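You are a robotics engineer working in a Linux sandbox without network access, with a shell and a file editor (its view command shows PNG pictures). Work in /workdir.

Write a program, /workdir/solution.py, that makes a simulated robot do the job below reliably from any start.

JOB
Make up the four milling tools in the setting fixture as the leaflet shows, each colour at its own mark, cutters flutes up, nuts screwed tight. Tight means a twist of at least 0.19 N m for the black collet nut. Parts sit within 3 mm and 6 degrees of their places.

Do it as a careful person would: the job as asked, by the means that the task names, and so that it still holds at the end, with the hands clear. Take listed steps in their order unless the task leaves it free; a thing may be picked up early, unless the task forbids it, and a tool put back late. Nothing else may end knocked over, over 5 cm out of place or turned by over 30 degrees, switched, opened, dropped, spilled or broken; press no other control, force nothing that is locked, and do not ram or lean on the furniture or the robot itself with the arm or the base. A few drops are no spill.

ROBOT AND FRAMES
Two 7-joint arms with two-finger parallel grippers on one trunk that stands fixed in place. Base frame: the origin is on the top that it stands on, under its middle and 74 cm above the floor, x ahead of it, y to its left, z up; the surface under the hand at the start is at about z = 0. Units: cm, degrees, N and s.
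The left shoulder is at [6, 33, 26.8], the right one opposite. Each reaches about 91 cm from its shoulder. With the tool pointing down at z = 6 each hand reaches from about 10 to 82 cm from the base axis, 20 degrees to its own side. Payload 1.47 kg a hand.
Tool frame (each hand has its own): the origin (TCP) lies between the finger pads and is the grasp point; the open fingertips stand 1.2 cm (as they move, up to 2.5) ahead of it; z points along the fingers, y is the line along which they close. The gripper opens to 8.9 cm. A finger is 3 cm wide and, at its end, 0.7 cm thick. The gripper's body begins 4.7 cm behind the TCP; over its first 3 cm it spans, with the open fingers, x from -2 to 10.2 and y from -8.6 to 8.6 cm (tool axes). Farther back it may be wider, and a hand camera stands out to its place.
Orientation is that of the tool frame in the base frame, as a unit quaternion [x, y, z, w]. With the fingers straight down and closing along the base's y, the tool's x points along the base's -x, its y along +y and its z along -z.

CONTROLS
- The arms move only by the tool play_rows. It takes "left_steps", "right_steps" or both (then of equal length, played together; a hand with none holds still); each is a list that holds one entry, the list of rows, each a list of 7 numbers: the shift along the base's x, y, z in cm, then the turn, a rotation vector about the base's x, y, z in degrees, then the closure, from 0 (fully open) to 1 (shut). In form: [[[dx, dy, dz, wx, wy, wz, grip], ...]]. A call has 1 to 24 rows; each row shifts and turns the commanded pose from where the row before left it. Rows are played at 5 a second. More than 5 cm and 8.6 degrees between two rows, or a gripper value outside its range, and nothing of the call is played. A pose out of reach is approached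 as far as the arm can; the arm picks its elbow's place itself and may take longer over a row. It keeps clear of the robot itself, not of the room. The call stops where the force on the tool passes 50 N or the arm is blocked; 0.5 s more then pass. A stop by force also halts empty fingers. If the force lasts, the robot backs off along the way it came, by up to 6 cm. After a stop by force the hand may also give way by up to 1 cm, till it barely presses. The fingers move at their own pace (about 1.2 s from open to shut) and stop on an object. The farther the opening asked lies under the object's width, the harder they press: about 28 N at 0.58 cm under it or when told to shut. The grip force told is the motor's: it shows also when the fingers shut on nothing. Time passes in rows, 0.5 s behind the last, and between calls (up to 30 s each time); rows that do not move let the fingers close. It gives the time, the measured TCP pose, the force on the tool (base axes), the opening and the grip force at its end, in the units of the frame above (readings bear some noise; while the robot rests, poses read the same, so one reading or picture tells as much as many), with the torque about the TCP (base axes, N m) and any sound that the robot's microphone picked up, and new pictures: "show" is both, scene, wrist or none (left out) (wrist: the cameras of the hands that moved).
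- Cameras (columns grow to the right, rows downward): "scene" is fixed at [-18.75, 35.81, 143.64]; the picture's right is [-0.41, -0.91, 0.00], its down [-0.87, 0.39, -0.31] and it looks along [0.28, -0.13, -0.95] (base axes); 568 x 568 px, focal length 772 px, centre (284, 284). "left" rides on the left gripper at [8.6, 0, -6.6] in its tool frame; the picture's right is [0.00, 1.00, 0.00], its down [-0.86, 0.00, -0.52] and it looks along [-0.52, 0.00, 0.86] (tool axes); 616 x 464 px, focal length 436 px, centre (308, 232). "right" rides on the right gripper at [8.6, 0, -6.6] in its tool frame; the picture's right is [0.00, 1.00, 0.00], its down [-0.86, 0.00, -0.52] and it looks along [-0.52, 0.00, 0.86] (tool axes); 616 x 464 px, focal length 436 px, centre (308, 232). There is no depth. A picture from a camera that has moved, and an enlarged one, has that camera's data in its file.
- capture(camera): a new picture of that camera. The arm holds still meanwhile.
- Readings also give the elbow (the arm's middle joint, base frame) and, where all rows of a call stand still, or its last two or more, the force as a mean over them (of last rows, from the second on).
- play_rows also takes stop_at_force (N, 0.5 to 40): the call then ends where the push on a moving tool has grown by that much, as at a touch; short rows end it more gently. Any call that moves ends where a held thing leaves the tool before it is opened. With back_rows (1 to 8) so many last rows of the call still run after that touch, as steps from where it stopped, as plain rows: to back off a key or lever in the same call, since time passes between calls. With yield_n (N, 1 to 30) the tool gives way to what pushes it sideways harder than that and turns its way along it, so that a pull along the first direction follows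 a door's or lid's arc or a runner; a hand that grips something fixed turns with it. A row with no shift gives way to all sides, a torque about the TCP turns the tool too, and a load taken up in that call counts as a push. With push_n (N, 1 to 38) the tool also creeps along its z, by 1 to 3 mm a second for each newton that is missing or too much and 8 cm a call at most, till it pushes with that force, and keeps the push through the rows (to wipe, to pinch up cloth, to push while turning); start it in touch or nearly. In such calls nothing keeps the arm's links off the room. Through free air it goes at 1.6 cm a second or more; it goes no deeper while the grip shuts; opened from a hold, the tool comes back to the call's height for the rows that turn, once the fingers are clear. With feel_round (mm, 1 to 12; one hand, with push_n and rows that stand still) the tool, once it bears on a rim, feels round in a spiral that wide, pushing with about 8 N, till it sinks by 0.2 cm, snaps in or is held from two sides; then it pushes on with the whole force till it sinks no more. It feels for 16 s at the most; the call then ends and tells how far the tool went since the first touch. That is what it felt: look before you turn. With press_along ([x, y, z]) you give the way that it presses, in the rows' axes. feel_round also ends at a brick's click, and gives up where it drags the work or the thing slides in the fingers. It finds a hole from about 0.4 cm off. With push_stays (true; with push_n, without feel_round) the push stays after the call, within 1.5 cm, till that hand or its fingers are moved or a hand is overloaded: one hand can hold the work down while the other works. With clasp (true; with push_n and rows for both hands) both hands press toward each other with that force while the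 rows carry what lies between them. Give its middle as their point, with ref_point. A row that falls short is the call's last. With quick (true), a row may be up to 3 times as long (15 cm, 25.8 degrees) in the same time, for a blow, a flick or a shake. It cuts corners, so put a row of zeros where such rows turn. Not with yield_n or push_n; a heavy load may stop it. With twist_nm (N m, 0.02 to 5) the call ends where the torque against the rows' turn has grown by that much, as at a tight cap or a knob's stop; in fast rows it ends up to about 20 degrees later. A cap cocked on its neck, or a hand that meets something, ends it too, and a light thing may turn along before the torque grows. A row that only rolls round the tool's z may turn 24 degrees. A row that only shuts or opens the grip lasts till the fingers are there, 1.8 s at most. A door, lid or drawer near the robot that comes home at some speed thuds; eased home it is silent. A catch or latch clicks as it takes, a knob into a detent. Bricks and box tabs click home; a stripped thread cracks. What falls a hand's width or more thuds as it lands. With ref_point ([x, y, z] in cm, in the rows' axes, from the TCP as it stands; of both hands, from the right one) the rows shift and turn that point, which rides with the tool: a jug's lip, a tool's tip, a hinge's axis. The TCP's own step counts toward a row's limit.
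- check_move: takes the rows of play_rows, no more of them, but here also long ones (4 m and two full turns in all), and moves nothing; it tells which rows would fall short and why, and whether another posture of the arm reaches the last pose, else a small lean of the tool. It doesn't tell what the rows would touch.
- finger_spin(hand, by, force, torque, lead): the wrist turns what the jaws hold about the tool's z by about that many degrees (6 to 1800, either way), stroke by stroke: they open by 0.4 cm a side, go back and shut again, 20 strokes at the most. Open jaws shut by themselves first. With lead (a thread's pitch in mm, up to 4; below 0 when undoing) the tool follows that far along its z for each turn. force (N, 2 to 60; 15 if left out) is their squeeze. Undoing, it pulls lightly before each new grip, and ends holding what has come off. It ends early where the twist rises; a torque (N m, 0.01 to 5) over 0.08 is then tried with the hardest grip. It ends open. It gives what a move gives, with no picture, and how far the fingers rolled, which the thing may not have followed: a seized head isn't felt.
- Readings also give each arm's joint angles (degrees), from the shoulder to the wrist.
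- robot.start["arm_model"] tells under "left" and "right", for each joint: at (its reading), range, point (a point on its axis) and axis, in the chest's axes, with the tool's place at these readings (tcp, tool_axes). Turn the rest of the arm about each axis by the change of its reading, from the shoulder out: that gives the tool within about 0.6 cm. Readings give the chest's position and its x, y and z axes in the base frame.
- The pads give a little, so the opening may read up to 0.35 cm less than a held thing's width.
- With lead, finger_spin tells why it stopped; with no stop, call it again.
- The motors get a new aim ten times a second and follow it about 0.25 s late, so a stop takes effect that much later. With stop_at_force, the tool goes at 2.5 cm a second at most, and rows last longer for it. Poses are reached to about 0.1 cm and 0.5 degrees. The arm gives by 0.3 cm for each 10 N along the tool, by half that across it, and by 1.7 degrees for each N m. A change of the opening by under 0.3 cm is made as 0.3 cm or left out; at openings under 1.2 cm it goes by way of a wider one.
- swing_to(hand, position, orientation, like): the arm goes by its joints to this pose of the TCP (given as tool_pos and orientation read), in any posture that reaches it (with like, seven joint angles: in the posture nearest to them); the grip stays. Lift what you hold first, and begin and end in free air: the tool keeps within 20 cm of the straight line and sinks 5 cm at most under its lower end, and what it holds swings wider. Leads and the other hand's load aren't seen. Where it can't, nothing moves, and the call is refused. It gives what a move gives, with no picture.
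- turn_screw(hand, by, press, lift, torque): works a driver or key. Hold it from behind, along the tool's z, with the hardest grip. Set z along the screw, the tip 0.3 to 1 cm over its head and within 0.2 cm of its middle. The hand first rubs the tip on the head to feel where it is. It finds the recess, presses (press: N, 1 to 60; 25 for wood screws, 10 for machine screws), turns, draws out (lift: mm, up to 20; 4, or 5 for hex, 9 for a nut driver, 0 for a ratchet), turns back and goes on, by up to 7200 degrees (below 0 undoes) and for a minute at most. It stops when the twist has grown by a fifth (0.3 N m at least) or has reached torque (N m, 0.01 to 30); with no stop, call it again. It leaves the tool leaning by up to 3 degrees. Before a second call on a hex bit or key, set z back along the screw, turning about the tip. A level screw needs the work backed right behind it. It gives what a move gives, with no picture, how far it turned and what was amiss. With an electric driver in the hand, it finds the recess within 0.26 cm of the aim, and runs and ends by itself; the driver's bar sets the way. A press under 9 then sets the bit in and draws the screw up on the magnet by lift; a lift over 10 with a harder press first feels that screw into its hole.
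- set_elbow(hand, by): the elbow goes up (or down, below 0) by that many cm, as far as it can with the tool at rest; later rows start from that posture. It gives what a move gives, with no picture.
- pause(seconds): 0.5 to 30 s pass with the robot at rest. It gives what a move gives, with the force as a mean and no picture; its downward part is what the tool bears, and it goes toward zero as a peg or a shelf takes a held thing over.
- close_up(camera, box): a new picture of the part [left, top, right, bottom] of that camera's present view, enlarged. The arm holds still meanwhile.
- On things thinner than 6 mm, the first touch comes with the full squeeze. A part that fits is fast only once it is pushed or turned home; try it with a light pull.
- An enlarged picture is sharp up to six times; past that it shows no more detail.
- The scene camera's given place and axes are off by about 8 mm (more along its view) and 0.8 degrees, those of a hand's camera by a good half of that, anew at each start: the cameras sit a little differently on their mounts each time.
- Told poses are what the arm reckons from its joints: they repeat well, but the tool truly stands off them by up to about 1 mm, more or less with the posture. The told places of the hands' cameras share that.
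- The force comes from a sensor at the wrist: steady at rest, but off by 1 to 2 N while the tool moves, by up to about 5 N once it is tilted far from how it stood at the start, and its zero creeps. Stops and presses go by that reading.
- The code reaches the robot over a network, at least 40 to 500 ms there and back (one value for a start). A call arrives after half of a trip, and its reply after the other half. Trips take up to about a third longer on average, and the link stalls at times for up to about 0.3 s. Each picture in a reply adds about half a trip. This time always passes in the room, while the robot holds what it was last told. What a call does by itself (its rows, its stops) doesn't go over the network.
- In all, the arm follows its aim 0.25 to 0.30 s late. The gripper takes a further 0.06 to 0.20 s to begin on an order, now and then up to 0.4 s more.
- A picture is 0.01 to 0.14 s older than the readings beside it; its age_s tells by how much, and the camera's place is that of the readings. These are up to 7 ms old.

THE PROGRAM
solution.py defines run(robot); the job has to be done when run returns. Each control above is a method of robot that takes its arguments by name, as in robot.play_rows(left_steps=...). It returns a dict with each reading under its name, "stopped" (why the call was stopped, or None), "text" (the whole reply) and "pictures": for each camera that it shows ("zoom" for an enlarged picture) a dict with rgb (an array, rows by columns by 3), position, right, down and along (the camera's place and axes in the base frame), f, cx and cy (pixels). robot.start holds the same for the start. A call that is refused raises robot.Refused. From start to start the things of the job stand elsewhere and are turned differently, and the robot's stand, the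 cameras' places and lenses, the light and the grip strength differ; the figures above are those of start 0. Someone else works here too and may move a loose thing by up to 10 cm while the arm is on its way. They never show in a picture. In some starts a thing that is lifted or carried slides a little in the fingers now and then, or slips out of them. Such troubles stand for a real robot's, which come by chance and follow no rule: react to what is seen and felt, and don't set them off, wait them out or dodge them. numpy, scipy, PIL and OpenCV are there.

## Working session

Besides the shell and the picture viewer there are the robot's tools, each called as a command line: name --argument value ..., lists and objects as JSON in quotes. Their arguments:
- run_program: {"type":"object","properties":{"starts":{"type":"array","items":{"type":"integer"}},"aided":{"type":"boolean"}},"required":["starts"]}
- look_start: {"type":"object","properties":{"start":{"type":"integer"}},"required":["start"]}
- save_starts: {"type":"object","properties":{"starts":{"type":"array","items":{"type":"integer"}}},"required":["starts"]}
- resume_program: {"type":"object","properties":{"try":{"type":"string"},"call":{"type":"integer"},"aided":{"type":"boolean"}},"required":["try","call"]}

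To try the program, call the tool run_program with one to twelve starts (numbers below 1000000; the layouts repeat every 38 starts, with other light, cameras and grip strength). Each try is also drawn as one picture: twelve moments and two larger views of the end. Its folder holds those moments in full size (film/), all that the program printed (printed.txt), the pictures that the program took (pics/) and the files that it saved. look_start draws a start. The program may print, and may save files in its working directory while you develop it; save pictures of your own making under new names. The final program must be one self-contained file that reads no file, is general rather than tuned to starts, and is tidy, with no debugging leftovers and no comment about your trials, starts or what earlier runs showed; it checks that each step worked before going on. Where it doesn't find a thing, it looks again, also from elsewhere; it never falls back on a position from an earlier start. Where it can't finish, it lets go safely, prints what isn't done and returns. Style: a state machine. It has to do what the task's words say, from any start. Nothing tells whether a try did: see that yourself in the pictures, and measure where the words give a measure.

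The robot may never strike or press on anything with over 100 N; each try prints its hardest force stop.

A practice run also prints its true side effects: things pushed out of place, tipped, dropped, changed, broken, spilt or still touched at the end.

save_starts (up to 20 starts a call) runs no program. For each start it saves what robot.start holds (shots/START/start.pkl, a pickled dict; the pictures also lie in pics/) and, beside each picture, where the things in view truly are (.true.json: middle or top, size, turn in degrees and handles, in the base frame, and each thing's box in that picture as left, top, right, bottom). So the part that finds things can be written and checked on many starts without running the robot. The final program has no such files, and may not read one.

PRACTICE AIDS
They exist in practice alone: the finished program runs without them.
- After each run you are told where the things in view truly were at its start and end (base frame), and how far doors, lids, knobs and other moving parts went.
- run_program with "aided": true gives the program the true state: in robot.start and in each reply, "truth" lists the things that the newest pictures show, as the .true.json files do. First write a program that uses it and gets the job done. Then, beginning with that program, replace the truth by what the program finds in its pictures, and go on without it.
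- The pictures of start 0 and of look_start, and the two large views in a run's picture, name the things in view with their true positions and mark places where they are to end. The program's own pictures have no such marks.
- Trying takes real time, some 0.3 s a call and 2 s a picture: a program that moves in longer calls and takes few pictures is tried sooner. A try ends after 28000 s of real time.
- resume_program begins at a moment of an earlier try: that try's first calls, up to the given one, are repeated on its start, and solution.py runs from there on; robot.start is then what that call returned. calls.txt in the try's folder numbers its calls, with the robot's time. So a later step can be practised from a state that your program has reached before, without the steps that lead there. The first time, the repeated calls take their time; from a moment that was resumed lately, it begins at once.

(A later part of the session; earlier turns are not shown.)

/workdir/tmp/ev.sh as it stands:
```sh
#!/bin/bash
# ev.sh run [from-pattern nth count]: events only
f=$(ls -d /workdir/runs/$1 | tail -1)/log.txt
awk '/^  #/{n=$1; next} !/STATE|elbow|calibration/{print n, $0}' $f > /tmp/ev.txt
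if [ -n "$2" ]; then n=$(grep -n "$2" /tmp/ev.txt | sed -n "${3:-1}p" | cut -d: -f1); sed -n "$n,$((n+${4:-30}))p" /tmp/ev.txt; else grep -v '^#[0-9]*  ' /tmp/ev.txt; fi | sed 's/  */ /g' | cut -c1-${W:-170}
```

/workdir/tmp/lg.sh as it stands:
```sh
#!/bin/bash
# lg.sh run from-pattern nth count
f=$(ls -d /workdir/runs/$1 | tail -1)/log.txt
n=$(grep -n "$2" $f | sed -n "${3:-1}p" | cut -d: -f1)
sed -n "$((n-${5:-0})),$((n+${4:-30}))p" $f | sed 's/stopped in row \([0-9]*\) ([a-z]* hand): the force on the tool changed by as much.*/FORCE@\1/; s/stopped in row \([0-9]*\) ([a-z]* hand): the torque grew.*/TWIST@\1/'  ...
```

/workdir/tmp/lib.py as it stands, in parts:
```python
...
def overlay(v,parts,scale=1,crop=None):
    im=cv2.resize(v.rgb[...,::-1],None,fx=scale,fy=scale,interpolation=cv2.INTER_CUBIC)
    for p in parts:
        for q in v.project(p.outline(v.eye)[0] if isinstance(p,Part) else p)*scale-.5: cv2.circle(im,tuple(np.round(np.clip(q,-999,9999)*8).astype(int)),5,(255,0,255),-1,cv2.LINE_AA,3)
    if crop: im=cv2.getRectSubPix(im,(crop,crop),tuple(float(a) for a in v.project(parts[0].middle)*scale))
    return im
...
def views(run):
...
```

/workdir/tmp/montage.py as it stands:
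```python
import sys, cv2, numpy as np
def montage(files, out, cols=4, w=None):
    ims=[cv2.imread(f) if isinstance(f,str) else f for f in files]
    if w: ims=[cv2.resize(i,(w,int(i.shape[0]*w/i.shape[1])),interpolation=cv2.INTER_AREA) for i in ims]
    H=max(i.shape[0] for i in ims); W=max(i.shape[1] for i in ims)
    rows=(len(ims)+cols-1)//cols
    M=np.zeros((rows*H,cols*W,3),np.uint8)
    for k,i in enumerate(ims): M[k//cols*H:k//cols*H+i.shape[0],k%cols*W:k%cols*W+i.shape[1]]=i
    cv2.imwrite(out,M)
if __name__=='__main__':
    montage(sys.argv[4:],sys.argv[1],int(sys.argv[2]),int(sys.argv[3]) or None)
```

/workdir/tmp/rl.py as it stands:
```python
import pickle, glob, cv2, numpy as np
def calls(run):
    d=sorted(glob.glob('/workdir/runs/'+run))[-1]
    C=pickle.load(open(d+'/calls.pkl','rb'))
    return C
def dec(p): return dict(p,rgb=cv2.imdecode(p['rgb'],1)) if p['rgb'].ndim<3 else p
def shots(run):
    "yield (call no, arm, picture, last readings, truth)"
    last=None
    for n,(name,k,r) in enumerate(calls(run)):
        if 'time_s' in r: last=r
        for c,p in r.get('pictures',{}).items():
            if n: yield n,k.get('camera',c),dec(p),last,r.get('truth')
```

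```bash
cd /workdir/tmp; cat > i9.py <<'E'
from lib import *
V=[x for x in views('034_start165') if x['state']=='approach'][:3]
montage([cv2.resize(overlay(x['view'],[x['part']]),None,fx=.65,fy=.65) for x in V],'m.jpg',3)
E
python3 i9.py; J=1 W=200 ./lg.sh 034_start165 '#19 ' 1 5 0; grep -c swing_to ../runs/034_start165/log.txt; ./ev.sh 034_start165 'plan' 1 400 | grep plan | cut -c1-150
```

```text
  #19 swing_to r 967.2 19.97,-29.31,34.02 yp -22.6,-10.0 F 0.4,0,-0.1 Tz 0.01 w 5.39 0.1 j 83,-52,-33,130,165,-91,-100
  #20 check_move  every row is in reach
 plan black nut [ 20.06 -29.09  -0.  ] 0 0.0 right cost 17.6 hold 1.9 w 4.2 [-22. -10.   7.] [-150.  -10.    0.] [ 11. -59.   1.] FLIP 
  #21 8 r 969.5 19.95,-29.37,16 yp -22.5,-9.9 F 0.3,0,0.1 Tz 0.01 w 5.39 0.1 j 80,-54,-50,157,151,-65,-101
  #22 18 r 973.7 19.97,-29.3,8.01 yp -22.5,-9.9 F 0.3,-0.1,0.1 Tz 0.01 w 5.39 0.0 j 85,-47,-64,164,140,-49,-99
 locate black nut 0.17 [ 0.15 -0.15  0.  ]
140
#20 plan black nut [ 20.06 -29.09 -0. ] 0 0.0 right cost 17.6 hold 1.9 w 4.2 [-22. -10. 7.] [-150. -10. 0.] [ 11. -59. 1.] FLIP 
#55 plan black nut [ 20.04 -29.24 0.07] 1 0.0 right cost 17.5 hold 1.7 w 4.2 [-20. -10. 14.] [ 30. -10. 0.] [ 11. -59. 1.] FLIP 
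#110 plan black nut [ 20.03 -29.24 0.07] 0 0.0 right cost 18.1 hold 1.9 w 4.2 [-24. -10. 7.] [150. -10. 0.] [ 11. -59. 1.] FLIP 
#184 plan black nut [ 20.03 -29.22 0.08] 1 0.0 right cost 19.7 hold 1.7 w 4.2 [-21. -10. 14.] [90. -9. 0.] [ 44. -35. 1.] FLIP 
#268 plan black nut [ 20.05 -29.23 0.1 ] 0 0.0 right cost 17.4 hold 1.7 w 4.2 [-20. -10. 14.] [-90. -10. 0.] [ 11. -59. 1.] FLIP 
#358 plan black nut [ 20.03 -29.23 0.07] 0 0.0 right cost 17.3 hold 1.7 w 4.2 [-19. -10. 14.] [-90. -10. 0.] [ 11. -59. 1.] FLIP 
#442 plan black nut [ 20.06 -29.23 0.1 ] 0 0.0 right cost 16.9 hold 1.9 w 4.2 [-22. -10. 7.] [-150. -10. 0.] [ 11. -59. 1.] FLIP 
#542 plan black nut [ 20.05 -29.24 0.09] 0 0.0 right cost 16.7 hold 1.7 w 4.2 [-18. -10. 14.] [-30. -10. 0.] [ 11. -59. 1.] FLIP 
#637 plan black nut [ 20.03 -29.23 0.06] 0 0.0 right cost 16.9 hold 1.9 w 4.2 [-23. -10. 7.] [-90. -10. 0.] [ 11. -59. 1.] FLIP 
#769 plan black nut [ 20.06 -29.22 0.12] 1 0.0 right cost 17.6 hold 1.7 w 4.2 [-20. -10. 14.] [-30. -10. 0.] [ 11. -59. 1.] FLIP 
```

View /workdir/tmp/m.jpg

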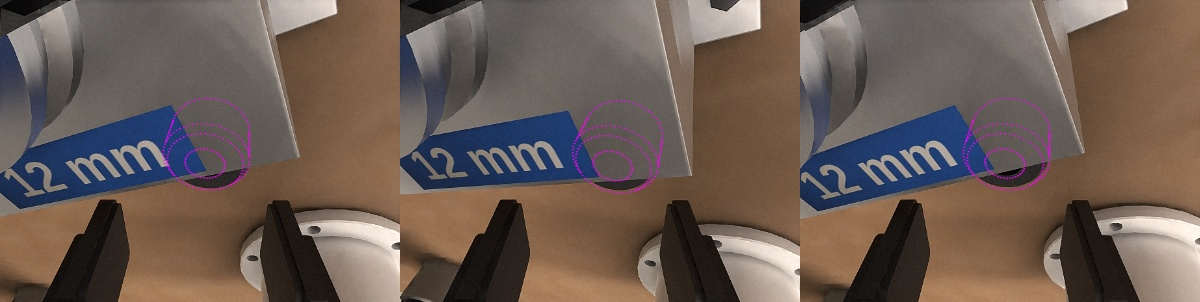

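```bash
cd /workdir && wc -l src/*.py && cat src/10_head.py src/20_parts.py src/30_vision.py
```

```text
   177 src/10_head.py
   161 src/20_parts.py
   422 src/30_vision.py
   172 src/40_bench.py
   138 src/50_stock.py
   279 src/60_arm.py
   301 src/70_plan.py
   481 src/80_job.py
  2131 total
"""Makes up four milling tools in the setting fixture, in the leaflet's order:
holders, collets, cutters, nuts.

Every part is a body of revolution that is found by fitting its outline to the
pictures of the hand cameras; those are first calibrated on the fixture.
Units are cm, degrees, N and N m; poses are in the base frame unless noted.
"""
from collections import Counter
from contextlib import suppress
from copy import copy
from dataclasses import dataclass, replace
from enum import Enum, auto
from functools import cache, cached_property
from itertools import combinations, product

import cv2
import numpy as np
from scipy.optimize import least_squares
from scipy.spatial.transform import Rotation

UP = np.array([0.0, 0.0, 1.0])


class Trouble(Exception):
    """A step did not work as it should."""


class PartLost(Trouble):
    """The part is not where it was believed to be."""


class OutOfReach(Trouble):
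    """The arm fell short of a pose, though it met nothing."""


# ---------------------------------------------------------------- geometry

def wrap(angle, period=360.0):
    return (angle + period / 2) % period - period / 2


def unit(v):
    return v / np.maximum(np.linalg.norm(v, axis=-1, keepdims=True), 1e-9)


def heading(v):
    return np.degrees(np.arctan2(v[1], v[0]))


def direction(angle):
    a = np.radians(angle)
    return np.stack([np.cos(a), np.sin(a), np.zeros_like(a)], axis=-1)


def angle_between(a, b):
    return np.degrees(np.arctan2(np.linalg.norm(np.cross(a, b)), a @ b))


def flat_distance(a, b):
    return np.hypot(a[0] - b[0], a[1] - b[1])


def turn(vector):
    """The matrix of a rotation vector."""
    return cv2.Rodrigues(np.radians(np.asarray(vector, float)))[0]


def turn_vector(matrix):
    return Rotation.from_matrix(matrix).as_rotvec(degrees=True)


def turn_angle(a, b):
    """The angle between two sets of axes."""
    return np.degrees(np.arccos(np.clip(((a * b).sum() - 1) / 2, -1, 1)))


def turn_onto(a, b):
    """The least rotation that takes direction a to direction b."""
    return turn(unit(np.cross(a, b)) * angle_between(a, b))


def tool_axes(yaw, pitch=0.0, bank=0.0):
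    """Fingers down with the camera's side toward yaw; pitch swings the fingertips to that side and bank across it."""
    return turn([0, 0, yaw]) @ turn([180 + bank, 0, 0]) @ turn([0, pitch, 0])


def attitude(axes):
    """Yaw, pitch and bank of a tool."""
    yaw, bank = wrap(heading(axes[:, 1]) + 90), angle_between(axes[:, 1], UP) - 90
    fingers = tool_axes(yaw, 0.0, bank).T @ axes[:, 2]
    return yaw, np.degrees(np.arctan2(fingers[0], fingers[2])), bank


def box_points(xs, ys, zs, spacing=np.inf):
    """A grid of points that fills a box; by default only its corners."""
    ticks = [np.linspace(a, b, 2 + int(abs(b - a) / spacing)) for a, b in (xs, ys, zs)]
    return np.array(list(product(*ticks)))


@dataclass(frozen=True, eq=False)
class Pose:
    """The place and the axes of a tool frame."""
    position: np.ndarray
    axes: np.ndarray

    def raised(self, by):
        return Pose(self.position + by * UP, self.axes)

    def no_lower_than(self, z):
        return self.raised(max(z - self.position[2], 0))

    def moved(self, shift=0.0, rotation=np.eye(3), pivot=np.zeros(3)):
        return Pose(rotation @ (self.position - pivot) + pivot + shift, rotation @ self.axes)

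    def to_base(self, part):
        return part.moved(self.position, self.axes)

    def to_tool(self, part):
        return part.moved(-self.position, self.axes.T, self.position)


# ---------------------------------------------------------------- the hand

FULL_OPENING = 8.9
PINCH = np.array([0.0, 0.0, 1.9])       # about where the pads hold a part
RUN_IN = 8.0                            # how far the hand goes along its fingers to get under something
CAMERA_PLACE = np.array([8.63, 0.0, -6.63])
CAMERA_AXES = turn([0, -31.15, 0]) @ turn([0, 0, 90])


def fingertip_lead(opening):
    """How far the fingertips stand ahead of the TCP."""
    return np.interp(opening, [0, 2.5, 4.2, 6.0, 7.5, FULL_OPENING], [2.5, 2.5, 2.4, 2.15, 1.75, 1.2])


def finger_boxes(opening):
    """Pad, finger, joint and link of both fingers as (x, y, z) ranges in the tool frame."""
    half, tip = opening / 2, fingertip_lead(opening)
    return [((-wide, wide), (side * half, side * (half + thick)), (-4.7, tip - short)) for side in (-1, 1)
            for wide, thick, short in ((1.5, 0.7, 0.0), (0.9, 1.4, 1.1), (1.5, 2.0, 3.7), (0.8, 3.5, 4.8))]


def body_boxes(opening):
    """The same for knuckles, gripper body, the box on its back, camera, bracket and wrist."""
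    knuckle = np.interp(opening, [0, 3.7, 6.2, FULL_OPENING], [5.3, 6.9, 7.9, 8.6])
    return [((-0.8, 0.8), (-knuckle, knuckle), (-8.5, fingertip_lead(opening) - 6.0)),
            ((-2.3, 2.3), (-5.3, 5.3), (-7.7, -4.7)), ((-3.6, 3.6), (-5.2, 5.2), (-14, -7.7)),
            ((-6, -3), (-1.7, 1.7), (-12.2, -7.9)), ((7.1, 11.3), (-2.3, 2.3), (-10, -6.0)),
            ((3.6, 8), (-0.9, 0.9), (-12.6, -9.2)), ((-4, 4), (-4, 5.4), (-21, -14)), ((-5, 5), (-5, 5), (-29, -21))]


def hand_boxes(opening):
    return finger_boxes(opening) + body_boxes(opening)


def clearances(pose, boxes, obstacles):
    """How far each box of the hand stays from the bench and from the obstacles, each a post up to its point.

    A box and a post are as far apart as their widest gap along a direction that could separate them.
    """
    boxes = np.array(boxes, float)
    centres, halves = pose.position + boxes.mean(axis=2) @ pose.axes.T, np.ptp(boxes, axis=2) / 2
    low, high = centres.min(axis=0) - 10, centres.max(axis=0) + [10, 10, np.inf]
    near = obstacles[((obstacles > low) & (obstacles < high)).all(axis=1)]
    level = direction(heading(pose.axes) + 90)
    ways = np.vstack([-UP, level, -level, -(pose.axes * np.where(pose.axes[2] < 0, -1, 1)).T])
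    reaches = centres @ ways.T + halves @ abs(ways @ pose.axes).T
    gaps = ((ways @ near.T)[:, None] - reaches.T[..., None]).max(axis=0)
    return np.minimum(-reaches[:, 0], gaps.min(axis=1, initial=10.0))


def passing_gaps(pose, boxes, points):
    """How far each box of the hand stays from the points while it comes to the pose along its fingers."""
    boxes, local = np.array(boxes, float)[:, None], (points - pose.position) @ pose.axes
    boxes[..., 2, 0] -= RUN_IN
    local = local[(abs(local[:, :2]) < 15).all(axis=1)]
    return np.maximum(boxes[..., 0] - local, local - boxes[..., 1]).max(axis=2).min(axis=1, initial=10.0)


# ---------------------------------------------------------------- the parts

COLOURS = ("red", "yellow", "green", "blue")
KINDS = ("holder", "collet", "cutter", "nut")
SHANK = {"red": 0.6, "yellow": 0.8, "green": 1.0, "blue": 1.2}
SLOT_WIDTH = 1.55
NOTCH_EDGE = ((8.6, 2.0), (8.6, 2.15), (8.6, 2.3), (8.6, 2.42), (7.7, 2.25), (7.64, 2.31), (7.58, 2.37), (7.52, 2.43))


@dataclass(frozen=True)
class Shape:
    """A body of revolution. Heights count from its foot."""
    profile: tuple      # (height, radius) from the foot to the top
    painted: tuple      # the heights between which it bears its colour
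    bores: tuple        # radii of the openings in its foot and in its top
    hold: float         # height at which it is gripped when it stands
    holds: tuple        # and when it has fallen; by the first it can be put in at once
    stored: float       # z of the foot in its stand or block
    rack: float         # z of the top of that stand or block
    seated: float       # z of the foot when it has been put in; a nut then rests on the thread
    entry: float        # z of the top of what it goes into or over
    caught: float       # z of the foot under which it is sure to stay in

    @property
    def length(self):
        return self.profile[-1][0]

    @property
    def radius(self):
        return max(r for _, r in self.profile)

    @cached_property
    def balance(self):
        """The height of its centre of mass."""
        heights = np.linspace(0, self.length, 60)
        return np.average(heights, weights=self.radius_at(heights) ** 2)

    @cached_property
    def width(self):
        return 2 * self.radius_at(self.hold)

    def radius_at(self, height):
        heights, radii = np.array(self.profile).T
        return np.interp(height, heights + np.arange(len(heights)) * 1e-5, radii, left=0, right=0)


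@cache
def shape_of(kind, colour):
    if kind == "holder":
        profile = ((0, 0.4), (0.25, 0.62), (0.75, 0.62), (1.0, 0.45), (1.8, 0.45), (1.8, 0.8), (2.15, 0.8),
                   (2.15, 0.9), (7.0, 1.58), (7.0, 2.5), (7.45, 2.5), (7.8, 2.15), (8.15, 2.5), (8.6, 2.5),
                   (8.6, 1.8), (10.3, 1.8), (10.4, 1.6), (11.85, 1.6), (12.0, 1.5))
        return Shape(profile, (8.6, 10.4), (0.0, 1.35), 9.5, (7.9, 10.6, 5.2), 0.8, 7.8, 0.8, 9.0, 3.6)
    if kind == "nut":
        profile = ((0, 2.0), (0.06, 2.1), (2.25, 2.1), (2.6, 1.82))
        return Shape(profile, (0, 2.6), (1.76, 0.95), 1.3, (1.3,), 0.0, 0.0, 12.15, 18.6, 13.6)
    radius = SHANK[colour] / 2
    if kind == "collet":
        profile = ((0, 0.8), (0.13, 0.95), (2.3, 1.24), (3.25, 1.24), (3.4, 1.1))
        return Shape(profile, (2.3, 3.4), (radius, radius + 0.14), 2.7, (3.3, 1.7), 0.58, 1.8, 10.65, 12.8, 11.8)
    profile = ((0, radius - 0.12), (0.11, radius), (4.0, radius), (5.3, radius), (8.0, radius))
    return Shape(profile, (4.0, 5.3), (0.0, 0.0), 6.0, (6.0, 7.6, 4.0, 2.0, 0.4), 0.8, 2.8, 10.6, 14.0, 12.6)


@dataclass(frozen=True, eq=False)
class Part:
    """A part at a pose."""
    kind: str
    colour: str
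    foot: np.ndarray
    axis: np.ndarray
    slot: np.ndarray = None     # points along the drive slots of a holder
    floor: float = 0.0          # z of what it stands in or lies on

    def __str__(self):
        return f"{self.colour} {self.kind}"

    @cached_property
    def shape(self):
        return shape_of(self.kind, self.colour)

    @property
    def middle(self):
        """The middle of the painted stretch."""
        return self.at(np.mean(self.shape.painted))

    @cached_property
    def tilt(self):
        return angle_between(self.axis, UP)

    @property
    def standing(self):
        return self.tilt < 12

    @cached_property
    def cloud(self):
        """Points all over its surface."""
        heights = np.arange(0.8, self.shape.length - 0.5, 1.2)
        return self.rings([*self.shape.profile, *zip(heights, self.shape.radius_at(heights))], 10).reshape(-1, 3)

    def at(self, height):
        return self.foot + np.multiply.outer(height, self.axis)

    def moved(self, shift=0.0, rotation=np.eye(3), pivot=np.zeros(3)):
        slot = None if self.slot is None else rotation @ self.slot
        return replace(self, foot=rotation @ (self.foot - pivot) + pivot + shift, axis=rotation @ self.axis, slot=slot)

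    def across(self, toward):
        """Two axes square to its own, the first on the side of the given point."""
        second = unit(np.cross(self.axis, toward - self.foot + 1e-6))
        return np.cross(second, self.axis), second

    def rings(self, profile, count):
        first, second = self.across(self.foot + [0.6, 0.7, 0.3])
        spokes = direction(np.arange(count) * 360 / count)[:, :2] @ np.array([first, second])
        return np.array([self.at(height) + radius * spokes for height, radius in profile])

    def hides(self, points, eye):
        """For each point, whether this part stands between it and the eye."""
        steps = np.geomspace(0.06, 12, 48)
        way = points[:, None] + unit(eye - points)[:, None] * steps[:, None] - self.foot
        height = way @ self.axis
        radius = np.sqrt(np.maximum((way ** 2).sum(-1) - height ** 2, 0))
        inner = np.minimum(self.shape.radius_at(height - 0.01), self.shape.radius_at(height + 0.01))
        return (radius < inner - 0.012).any(axis=1)

    def outline(self, eye):
        """Points and tangents of the rims and flanks that the eye sees."""
        shape = self.shape
        first, second = self.across(eye)
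        away, above = (eye - self.foot) @ first, (eye - self.foot) @ self.axis
        points, tangents = [], []
        for height, radius in (*shape.profile, *zip((0, shape.length), shape.bores)):
            if radius > 0:
                spokes = direction(np.linspace(0, 360, 20 + int(radius * 20), endpoint=False))[:, :2]
                points.append(self.at(height) + radius * spokes @ np.array([first, second]))
                tangents.append(spokes @ np.array([second, -first]))
        for (h0, r0), (h1, r1) in zip(shape.profile, shape.profile[1:]):
            slope = (r1 - r0) / max(h1 - h0, 1e-6)
            cosine = (r0 + slope * (above - h0)) / max(away, 1e-6)
            if h1 - h0 > 0.6 and abs(cosine) < 0.95:
                heights = np.arange(h0 + 0.15, h1 - 0.1, 0.15)
                for side in (-1, 1):
                    spoke = cosine * first + side * np.sqrt(1 - cosine ** 2) * second
                    points.append(self.at(heights) + np.outer(r0 + slope * (heights - h0), spoke))
                    tangents.append(np.tile(self.axis + slope * spoke, (len(heights), 1)))
        points, tangents = np.vstack(points), np.vstack(tangents)
        seen = ~self.hides(points, eye)
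        if self.kind == "cutter":
            seen &= abs((points - self.foot) @ self.axis - shape.painted[0]) > 0.001    # that rim of the band is blurred
        return points[seen], tangents[seen]


def upright(kind, colour, place, z, floor):
    return Part(kind, colour, np.array([place[0], place[1], z], float), UP, floor=floor)


def on_bench(part):
    return part.moved(-part.cloud[:, 2].min() * UP)


# ---------------------------------------------------------------- pictures

# The middle and the spread of each paint's hue, and its least saturation.
PAINTS = {"red": (-2, 18, 0.38), "yellow": (48, 14, 0.45), "green": (113, 53, 0.17), "blue": (245, 45, 0.18)}


class Camera:
    """What is learnt about a hand camera: its offset on the mount and its colour cast."""

    def __init__(self):
        self.mount = np.zeros(6)
        self.gains = np.ones(3, np.float32)


class View:
    """A picture of a hand camera together with the pose of that hand."""

    def __init__(self, picture, camera, tcp, opening):
        self.rgb, self.camera, self.opening = picture["rgb"], camera, opening
        self.focal, self.centre = picture["f"], np.array([picture["cx"], picture["cy"]])
        told = np.column_stack([picture[key] for key in ("right", "down", "along")])
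        self.pose = Pose(tcp, Rotation.from_matrix(told).as_matrix() @ CAMERA_AXES.T)
        self.size = np.array(self.rgb.shape[1::-1])
        self.refresh()

    def refresh(self):
        """Takes over the camera's present calibration."""
        self.remount(self.camera.mount)
< truncated lines 379-491 >
...int[:, 9:-3] - paint[:, 3:-9] - paint[:, :-12]) / 2
        agrees = (side[:, None] == 0) | (rise * side[:, None] >= 0.5) | (reach <= 3)
        peak = (slope[:, 1:-1] >= slope[:, :-2]) & (slope[:, 1:-1] > slope[:, 2:]) & (slope[:, 1:-1] > 4)
        merit = slope[:, 1:-1] * peak * agrees[:, 1:-1] * np.exp(-(offsets[7:-7] / reach) ** 2)
        best, each = merit.argmax(axis=1) + 1, np.arange(len(points))
        before, top, after = (slope[each, best + step] for step in (-1, 0, 1))
        found = offsets[6:-6][best] + 0.25 * (before - after) / np.minimum(before - 2 * top + after, -1e-6)
        in_sight = pick(view.mask("free"), pixels) > 0
        used = in_sight & (merit.max(axis=1) > 0) & ((side != 0) | (reach <= 3))
        self.view, self.expected = view, in_sight.sum()
        self.points, self.normals = points[used], normals[used]
        self.pixels = (pixels + found[:, None] * normals)[used]

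    def misses(self, points):
        """How many pixels the given places of the model's points lie off their edges."""
        return ((self.view.project(points) - self.pixels) * self.normals).sum(axis=1)


def solve(misses, start, spread, tolerance):
    """Robust least squares in pixels; each unknown is drawn toward 0 by its spread."""
    def residuals(x):
        miss = misses(x)
        return np.concatenate([np.sign(miss) * tolerance * np.sqrt(np.log1p((miss / tolerance) ** 2)), x / spread])
    return least_squares(residuals, start, x_scale=spread, max_nfev=12).x


def climb(score, start, steps, halvings):
    """Pattern search for the highest score."""
    best, steps = np.array(start, float), np.diag(np.array(steps, float))
    top = score(best)
    for _ in range(halvings):
        for _ in range(12):
            trials = [best + sign * step for step in steps for sign in (-1, 1)]
            scores = [score(trial) for trial in trials]
            if max(scores) <= top:
                break
            best, top = trials[int(np.argmax(scores))], max(scores)
        steps = steps / 2
    return best, top


# ---------------------------------------------------------------- finding parts

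PRESENT = 0.33          # the least likeness of a part that is there


def draw_paint(view, part):
    """The part's paint as the view should show it."""
    shape, canvas, pieces = part.shape, view.blank(), []
    rings = part.rings(shape.profile + ((shape.length, shape.bores[1]),), 28)
    eye_height = (view.eye - part.foot) @ part.axis
    for i, ((h0, _), (h1, _)) in enumerate(zip(shape.profile, shape.profile[1:])):
        if h1 > h0:
            painted = shape.painted[0] <= h0 and h1 <= shape.painted[1]
            pieces.append((abs(np.clip(eye_height, h0, h1) - eye_height), rings[i:i + 2], painted))
    if eye_height > shape.length and part.kind == "collet":
        pieces.append((0.0, rings[-1], False))
    for _, points, painted in sorted(pieces, key=lambda piece: -piece[0]):
        view.fill(canvas, points, int(painted))
    return canvas


def overlap(view, part, reach):
    """The best agreement (0 to 1) of drawn and seen paint within reach cm, and the part shifted there.

    The agreement is None where the view does not show enough of that place.
    """
    scale = view.scale_at(part.middle)
    slack = int(min(reach * scale, 220)) + 1
    pixel = view.project(part.middle)
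    if scale > 120 or (pixel < -slack).any() or (pixel > view.size + slack).any():
        return None, part
    drawn = draw_paint(view, part)
    area = int(drawn.sum())
    if area < 12:
        return None, part
    rim = int(0.35 * scale) + 2
    left, top, width, height = cv2.boundingRect(drawn)

    def cut(image, margin):
        padded = cv2.copyMakeBorder(image, *[margin] * 4, cv2.BORDER_CONSTANT)
        return padded[top:top + height + 2 * margin, left:left + width + 2 * margin].astype(np.float32)

    template = cut(drawn, rim)
    surround = cv2.dilate(template, cv2.getStructuringElement(cv2.MORPH_ELLIPSE, (2 * rim + 1,) * 2))
    seen, free = cut(view.mask(part.colour), rim + slack), cut(view.mask("free"), rim + slack)
    both, shown, near = (cv2.matchTemplate(image, kernel, cv2.TM_CCORR)
                         for image, kernel in ((seen, template), (free, template), (seen, surround)))
    enough = shown > 0.7 * area
    if not enough.any():
        return None, part
    agreement = enough * both / np.maximum((shown + area) / 2 + near - both, 1)
    row, column = np.unravel_index(agreement.argmax(), agreement.shape)
    place = view.on_level(pixel + [column - slack, row - slack], part.middle[2])
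    return float(agreement[row, column]), part.moved(place - part.middle)


def bare_outline(view, part, others):
    """The part's outline, less what the others hide and what lies under its floor."""
    points, tangents = part.outline(view.eye)
    seen = points[:, 2] > part.floor - 0.1
    for other in others:
        seen &= ~other.hides(points, view.eye)
    seen[0] = True
    return points[seen], tangents[seen]


def part_edges(view, part, reach, others):
    return Edges(view, *bare_outline(view, part, others), draw_paint(view, part), view.mask(part.colour), reach)


def likeness(view, part, motions=np.zeros((1, 6)), others=()):
    """For each motion of the part, how well edges and paint in the view follow its outline (up to 1)."""
    points, tangents = bare_outline(view, part, others)
    pixels, normals = view.project_edge(points, tangents)
    drawn, seen = draw_paint(view, part), view.mask(part.colour)
    side = pick(drawn, pixels + 1.6 * normals) - pick(drawn, pixels - 1.6 * normals)
    turns = Rotation.from_rotvec(-motions[:, 3:], degrees=True).as_matrix()
    pixels, normals = view.project_edge((points - part.middle) @ turns + part.middle + motions[:, None, :3], tangents @ turns)
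    free, grain, (cosine, sine) = pick(view.mask("free"), pixels), sample(view.grain, pixels), normals.transpose(2, 0, 1)
    edge = grain[..., 0] * (cosine ** 2 - sine ** 2) + grain[..., 1] * 2 * sine * cosine
    paint = (pick(seen, pixels + 2.5 * normals) - pick(seen, pixels - 2.5 * normals)) * side
    edge = (edge * free).sum(axis=1) / np.maximum(free.sum(axis=1), len(side) / 2)
    paint = (paint * free).sum(axis=1) / np.maximum(free @ abs(side), 1 + abs(side).sum() / 2)
    return 0.6 * edge + 0.4 * paint


def best_motion(views, part, motions, others=()):
    """The likeness and the part after that one of the motions which suits the views best.

    A motion is a shift and a rotation vector about the part's middle.
    """
    scores = np.sqrt(np.mean([np.maximum(likeness(view, part, motions, others), 0) ** 2 for view in views], axis=0))
    best = motions[scores.argmax()]
    return scores.max(), part.moved(best[:3], turn(best[3:]), part.middle)


def level_shifts(reach, spacing=0.1):
    return np.pad(box_points((-reach, reach), (-reach, reach), (0, 0), spacing)[::2], ((0, 0), (0, 3)))


def sightings(views, kind, colour):
    """Points where lines of sight to that paint meet, as (number of views, point), the surest first."""
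    rays = [unit(np.reshape([view.ray(pixel) for pixel in seeds(view, kind, colour)], (-1, 3))) for view in views]
    heights, slack, found = np.arange(-0.8, 17, 0.15), 0.3 + 0.4 * shape_of(kind, colour).radius, []
    for view, own in zip(views, rays):
        for ray in own:
            points = view.eye + np.outer((heights - view.eye[2]) / min(ray[2], -0.05), ray)
            support = -abs(heights - 1.2) / 80
            for other, its in zip(views, rays):
                gaps = np.linalg.norm(np.cross((points - other.eye)[:, None], its), axis=2)
                support += np.exp(-(gaps.min(axis=1, initial=99) / slack) ** 2)
            found.append((support.max(), points[support.argmax()]))
    return sorted(found, key=lambda pair: -pair[0])


def best_pose(views, rivals, freedom=np.ones(6), basis=np.eye(3)):
    """Refines rival poses of a part and gives the best with its likeness.

    freedom tells how freely it shifts along and turns about the axes of basis.
    """
    scatter = ((np.random.default_rng(0).normal(size=(120, 6)) * freedom).reshape(-1, 3) @ basis.T).reshape(-1, 6)
    scatter[0] = 0
    shift = 0.1 + 0.15 * rivals[0].shape.width / 2
    for spreads, keep in (([(shift, 0), (0, 8)], 12), ([(shift, 0), (0, 6), (shift / 2, 2)], 4), ([(shift / 2, 4), (0.05, 2)], 4)):
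        for spread in spreads:
            scored = [best_motion(views, part, scatter * np.repeat(spread, 3)) for part in rivals]
            rivals = [part for _, part in sorted(scored, key=lambda pair: -pair[0])]
        rivals = rivals[:keep]
    fitted = [fit_part(views, part, np.repeat((0.3, 5), 3) * freedom, basis) for part in rivals]
    return max((best_motion(views, part, scatter[:1]) for part in fitted), key=lambda pair: pair[0])


def find_pose(views, kind, colour, point):
    """The pose of a part that lies anyhow, with its paint near the point."""
    middle = np.mean(shape_of(kind, colour).painted)
    axes = [turn(tilt * direction(yaw)) @ UP for tilt, count in ((0, 1), (28, 6), (56, 12), (85, 20), (115, 12), (180, 1))
            for yaw in np.arange(count) * 360 / count]
    return best_pose(views, [Part(kind, colour, point + lift * UP - middle * axis, axis)
                             for axis in axes for lift in ((-0.8, 0.0, 0.8, 1.6) if abs(axis[2]) > 0.99 else (0.0,))])[1]


def find_held(views, held, hold):
    """The part in the fingers of the first view's hand, where it may have slid or swung about the height hold."""
    pose = views[0].pose
    part = pose.to_base(held)
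    rivals = [part.moved(-slide * UP, turn(swing * pose.axes[:, 1]), part.at(hold))
              for swing in range(-96, 97, 12) for slide in (0.0, 0.7)]
    alike, found = best_pose(views, rivals, np.array([1, 0.1, 1, 0.1, 1, 0.1]), pose.axes)
    print(" held", part, np.round([likeness(v, part)[0] for v in views], 2), np.round([likeness(v, found)[0] for v in views], 2), (pose.to_tool(found).foot - held.foot).round(2), round(angle_between(part.axis, found.axis), 1), found.at(found.shape.length / 2).round(2), round(found.tilt, 1))  # DEV
    return pose.to_tool(found) if alike > PRESENT else held


def fit_part(views, part, spread, basis=np.eye(3), others=(), reaches=(3, 2, 1.5)):
    """Lays the part's outline on the edges in the views.

    spread tells how far it may shift along and turn about the axes of basis. The others may hide some of it.
    """
    def motion(x):
        return basis @ x[:3], turn(basis @ x[3:]), part.middle

    def carry(points, x):
        shift, rotation, pivot = motion(x)
        return (points - pivot) @ rotation.T + pivot + shift

    x = np.zeros(6)
    for reach in reaches:
        shift, rotation, pivot = motion(x)
        edges = [part_edges(view, part.moved(*motion(x)), reach, others) for view in views]
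        homes = [(e.points - pivot - shift) @ rotation + pivot for e in edges]
        x = solve(lambda x: np.concatenate([e.misses(carry(home, x)) for e, home in zip(edges, homes)]),
                  x, np.array(spread, float), reach / 3)
    return part.moved(*motion(x))


def evidence(views, part, reach=0.5):
    """How strongly the views together speak for the part, and its mean place in those that show it."""
    results = [(agreement, moved) for agreement, moved in (overlap(view, part, reach) for view in views)
               if agreement is not None]
    good = [moved.foot for agreement, moved in results if agreement > 0.3]
    if good:
        part = part.moved(np.median(good, axis=0) - part.foot)
    return sum(max(agreement - 0.25, -0.08) for agreement, _ in results), part


def seeds(view, kind, colour):
    """Pixels at which the view might show such a part."""
    if kind != "nut":
        widest = 1.4 + 2.2 * shape_of(kind, colour).radius
        return [centre for centre, area in view.blobs(colour) if area ** 0.5 < widest * view.scale_at(view.on_level(centre, 9.0))]
    depth = cv2.distanceTransform(cv2.morphologyEx(view.mask("black"), cv2.MORPH_CLOSE, np.ones((9, 9))), cv2.DIST_L2, 5)
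    peaks = ((depth == cv2.dilate(depth, np.ones((25, 25)))) & (depth > 5)).astype(np.uint8)
    centres = cv2.connectedComponentsWithStats(peaks)[3][1:] + 0.5
    return [centre for centre in centres
            if 0.6 < pick(depth, centre) / view.scale_at(view.on_level(centre, 1.5)) < 3.2]


def find_stored(views, kind, colour, allowed):
    """Upright parts of that kind and colour at their storage height, as (evidence, part), the surest first."""
    shape, guesses = shape_of(kind, colour), []
    for view in views:
        for pixel in seeds(view, kind, colour):
            place = view.on_level(pixel, shape.stored + np.mean(shape.painted))
            if allowed(place):
                agreement, guess = overlap(view, upright(kind, colour, place, shape.stored, shape.rack), shape.radius)
                if agreement is not None and agreement > (0.6 if kind == "nut" else 0.3):
                    guesses.append((agreement, guess))
    return distinct([evidence(views, guess) for _, guess in distinct(guesses, 0.5)[:14]], 3.0)


def distinct(scored, apart):
    """Of (score, part) pairs that stand close together, only the best."""
    kept = []
    for score, part in sorted(scored, key=lambda pair: -pair[0]):
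        if all(flat_distance(part.middle, other.middle) > apart for _, other in kept):
            kept.append((score, part))
    return kept


def find_slot(views, holder):
    """The holder with the direction of its drive slots, from the edges of the notches in its flange."""
    basis = np.array(holder.across(views[-1].eye))
    along, aside = (direction(np.arange(360.0) + start)[:, None, :2] @ basis for start in (0, 90))
    heights, radii = np.array(NOTCH_EDGE).T
    total, count = np.zeros((2, 360)), np.zeros((2, 360))
    for view in views:
        image, scale = view.smooth(), view.scale_at(holder.middle)
        for i, side in enumerate((-aside, aside)):
            wall = holder.at(heights) + along * np.sqrt(radii ** 2 - SLOT_WIDTH ** 2 / 4)[:, None] + side * SLOT_WIDTH / 2
            hidden = holder.hides(wall.reshape(-1, 3) + 0.03 * holder.axis, view.eye).reshape(360, -1)
            weight = scale * ~hidden * view.read("free", wall)
            notch, flange = (sample(image, view.project(wall + way * side * (0.03 + 1.2 / scale))) for way in (-1, 1))
            step = (flange - notch) / (flange + notch + 20)
            contrast = np.clip(step[..., 2], -0.25, 0.25) + np.minimum(np.linalg.norm(step, axis=2) / 1.7, 0.25)
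            total[i] += (contrast * weight).sum(axis=1)
            count[i] += weight.sum(axis=1)
    total, count = total[:, :180] + total[:, 180:], count[:, :180] + count[:, 180:]
    walls = total / np.maximum(count, 0.5 * count.max() + 1e-6)
    walls = sum(np.roll(walls, shift, axis=1) * (3 - abs(shift)) for shift in range(-2, 3))
    return replace(holder, slot=along[(walls.min(axis=0) + walls.mean(axis=0)).argmax(), 0])
```

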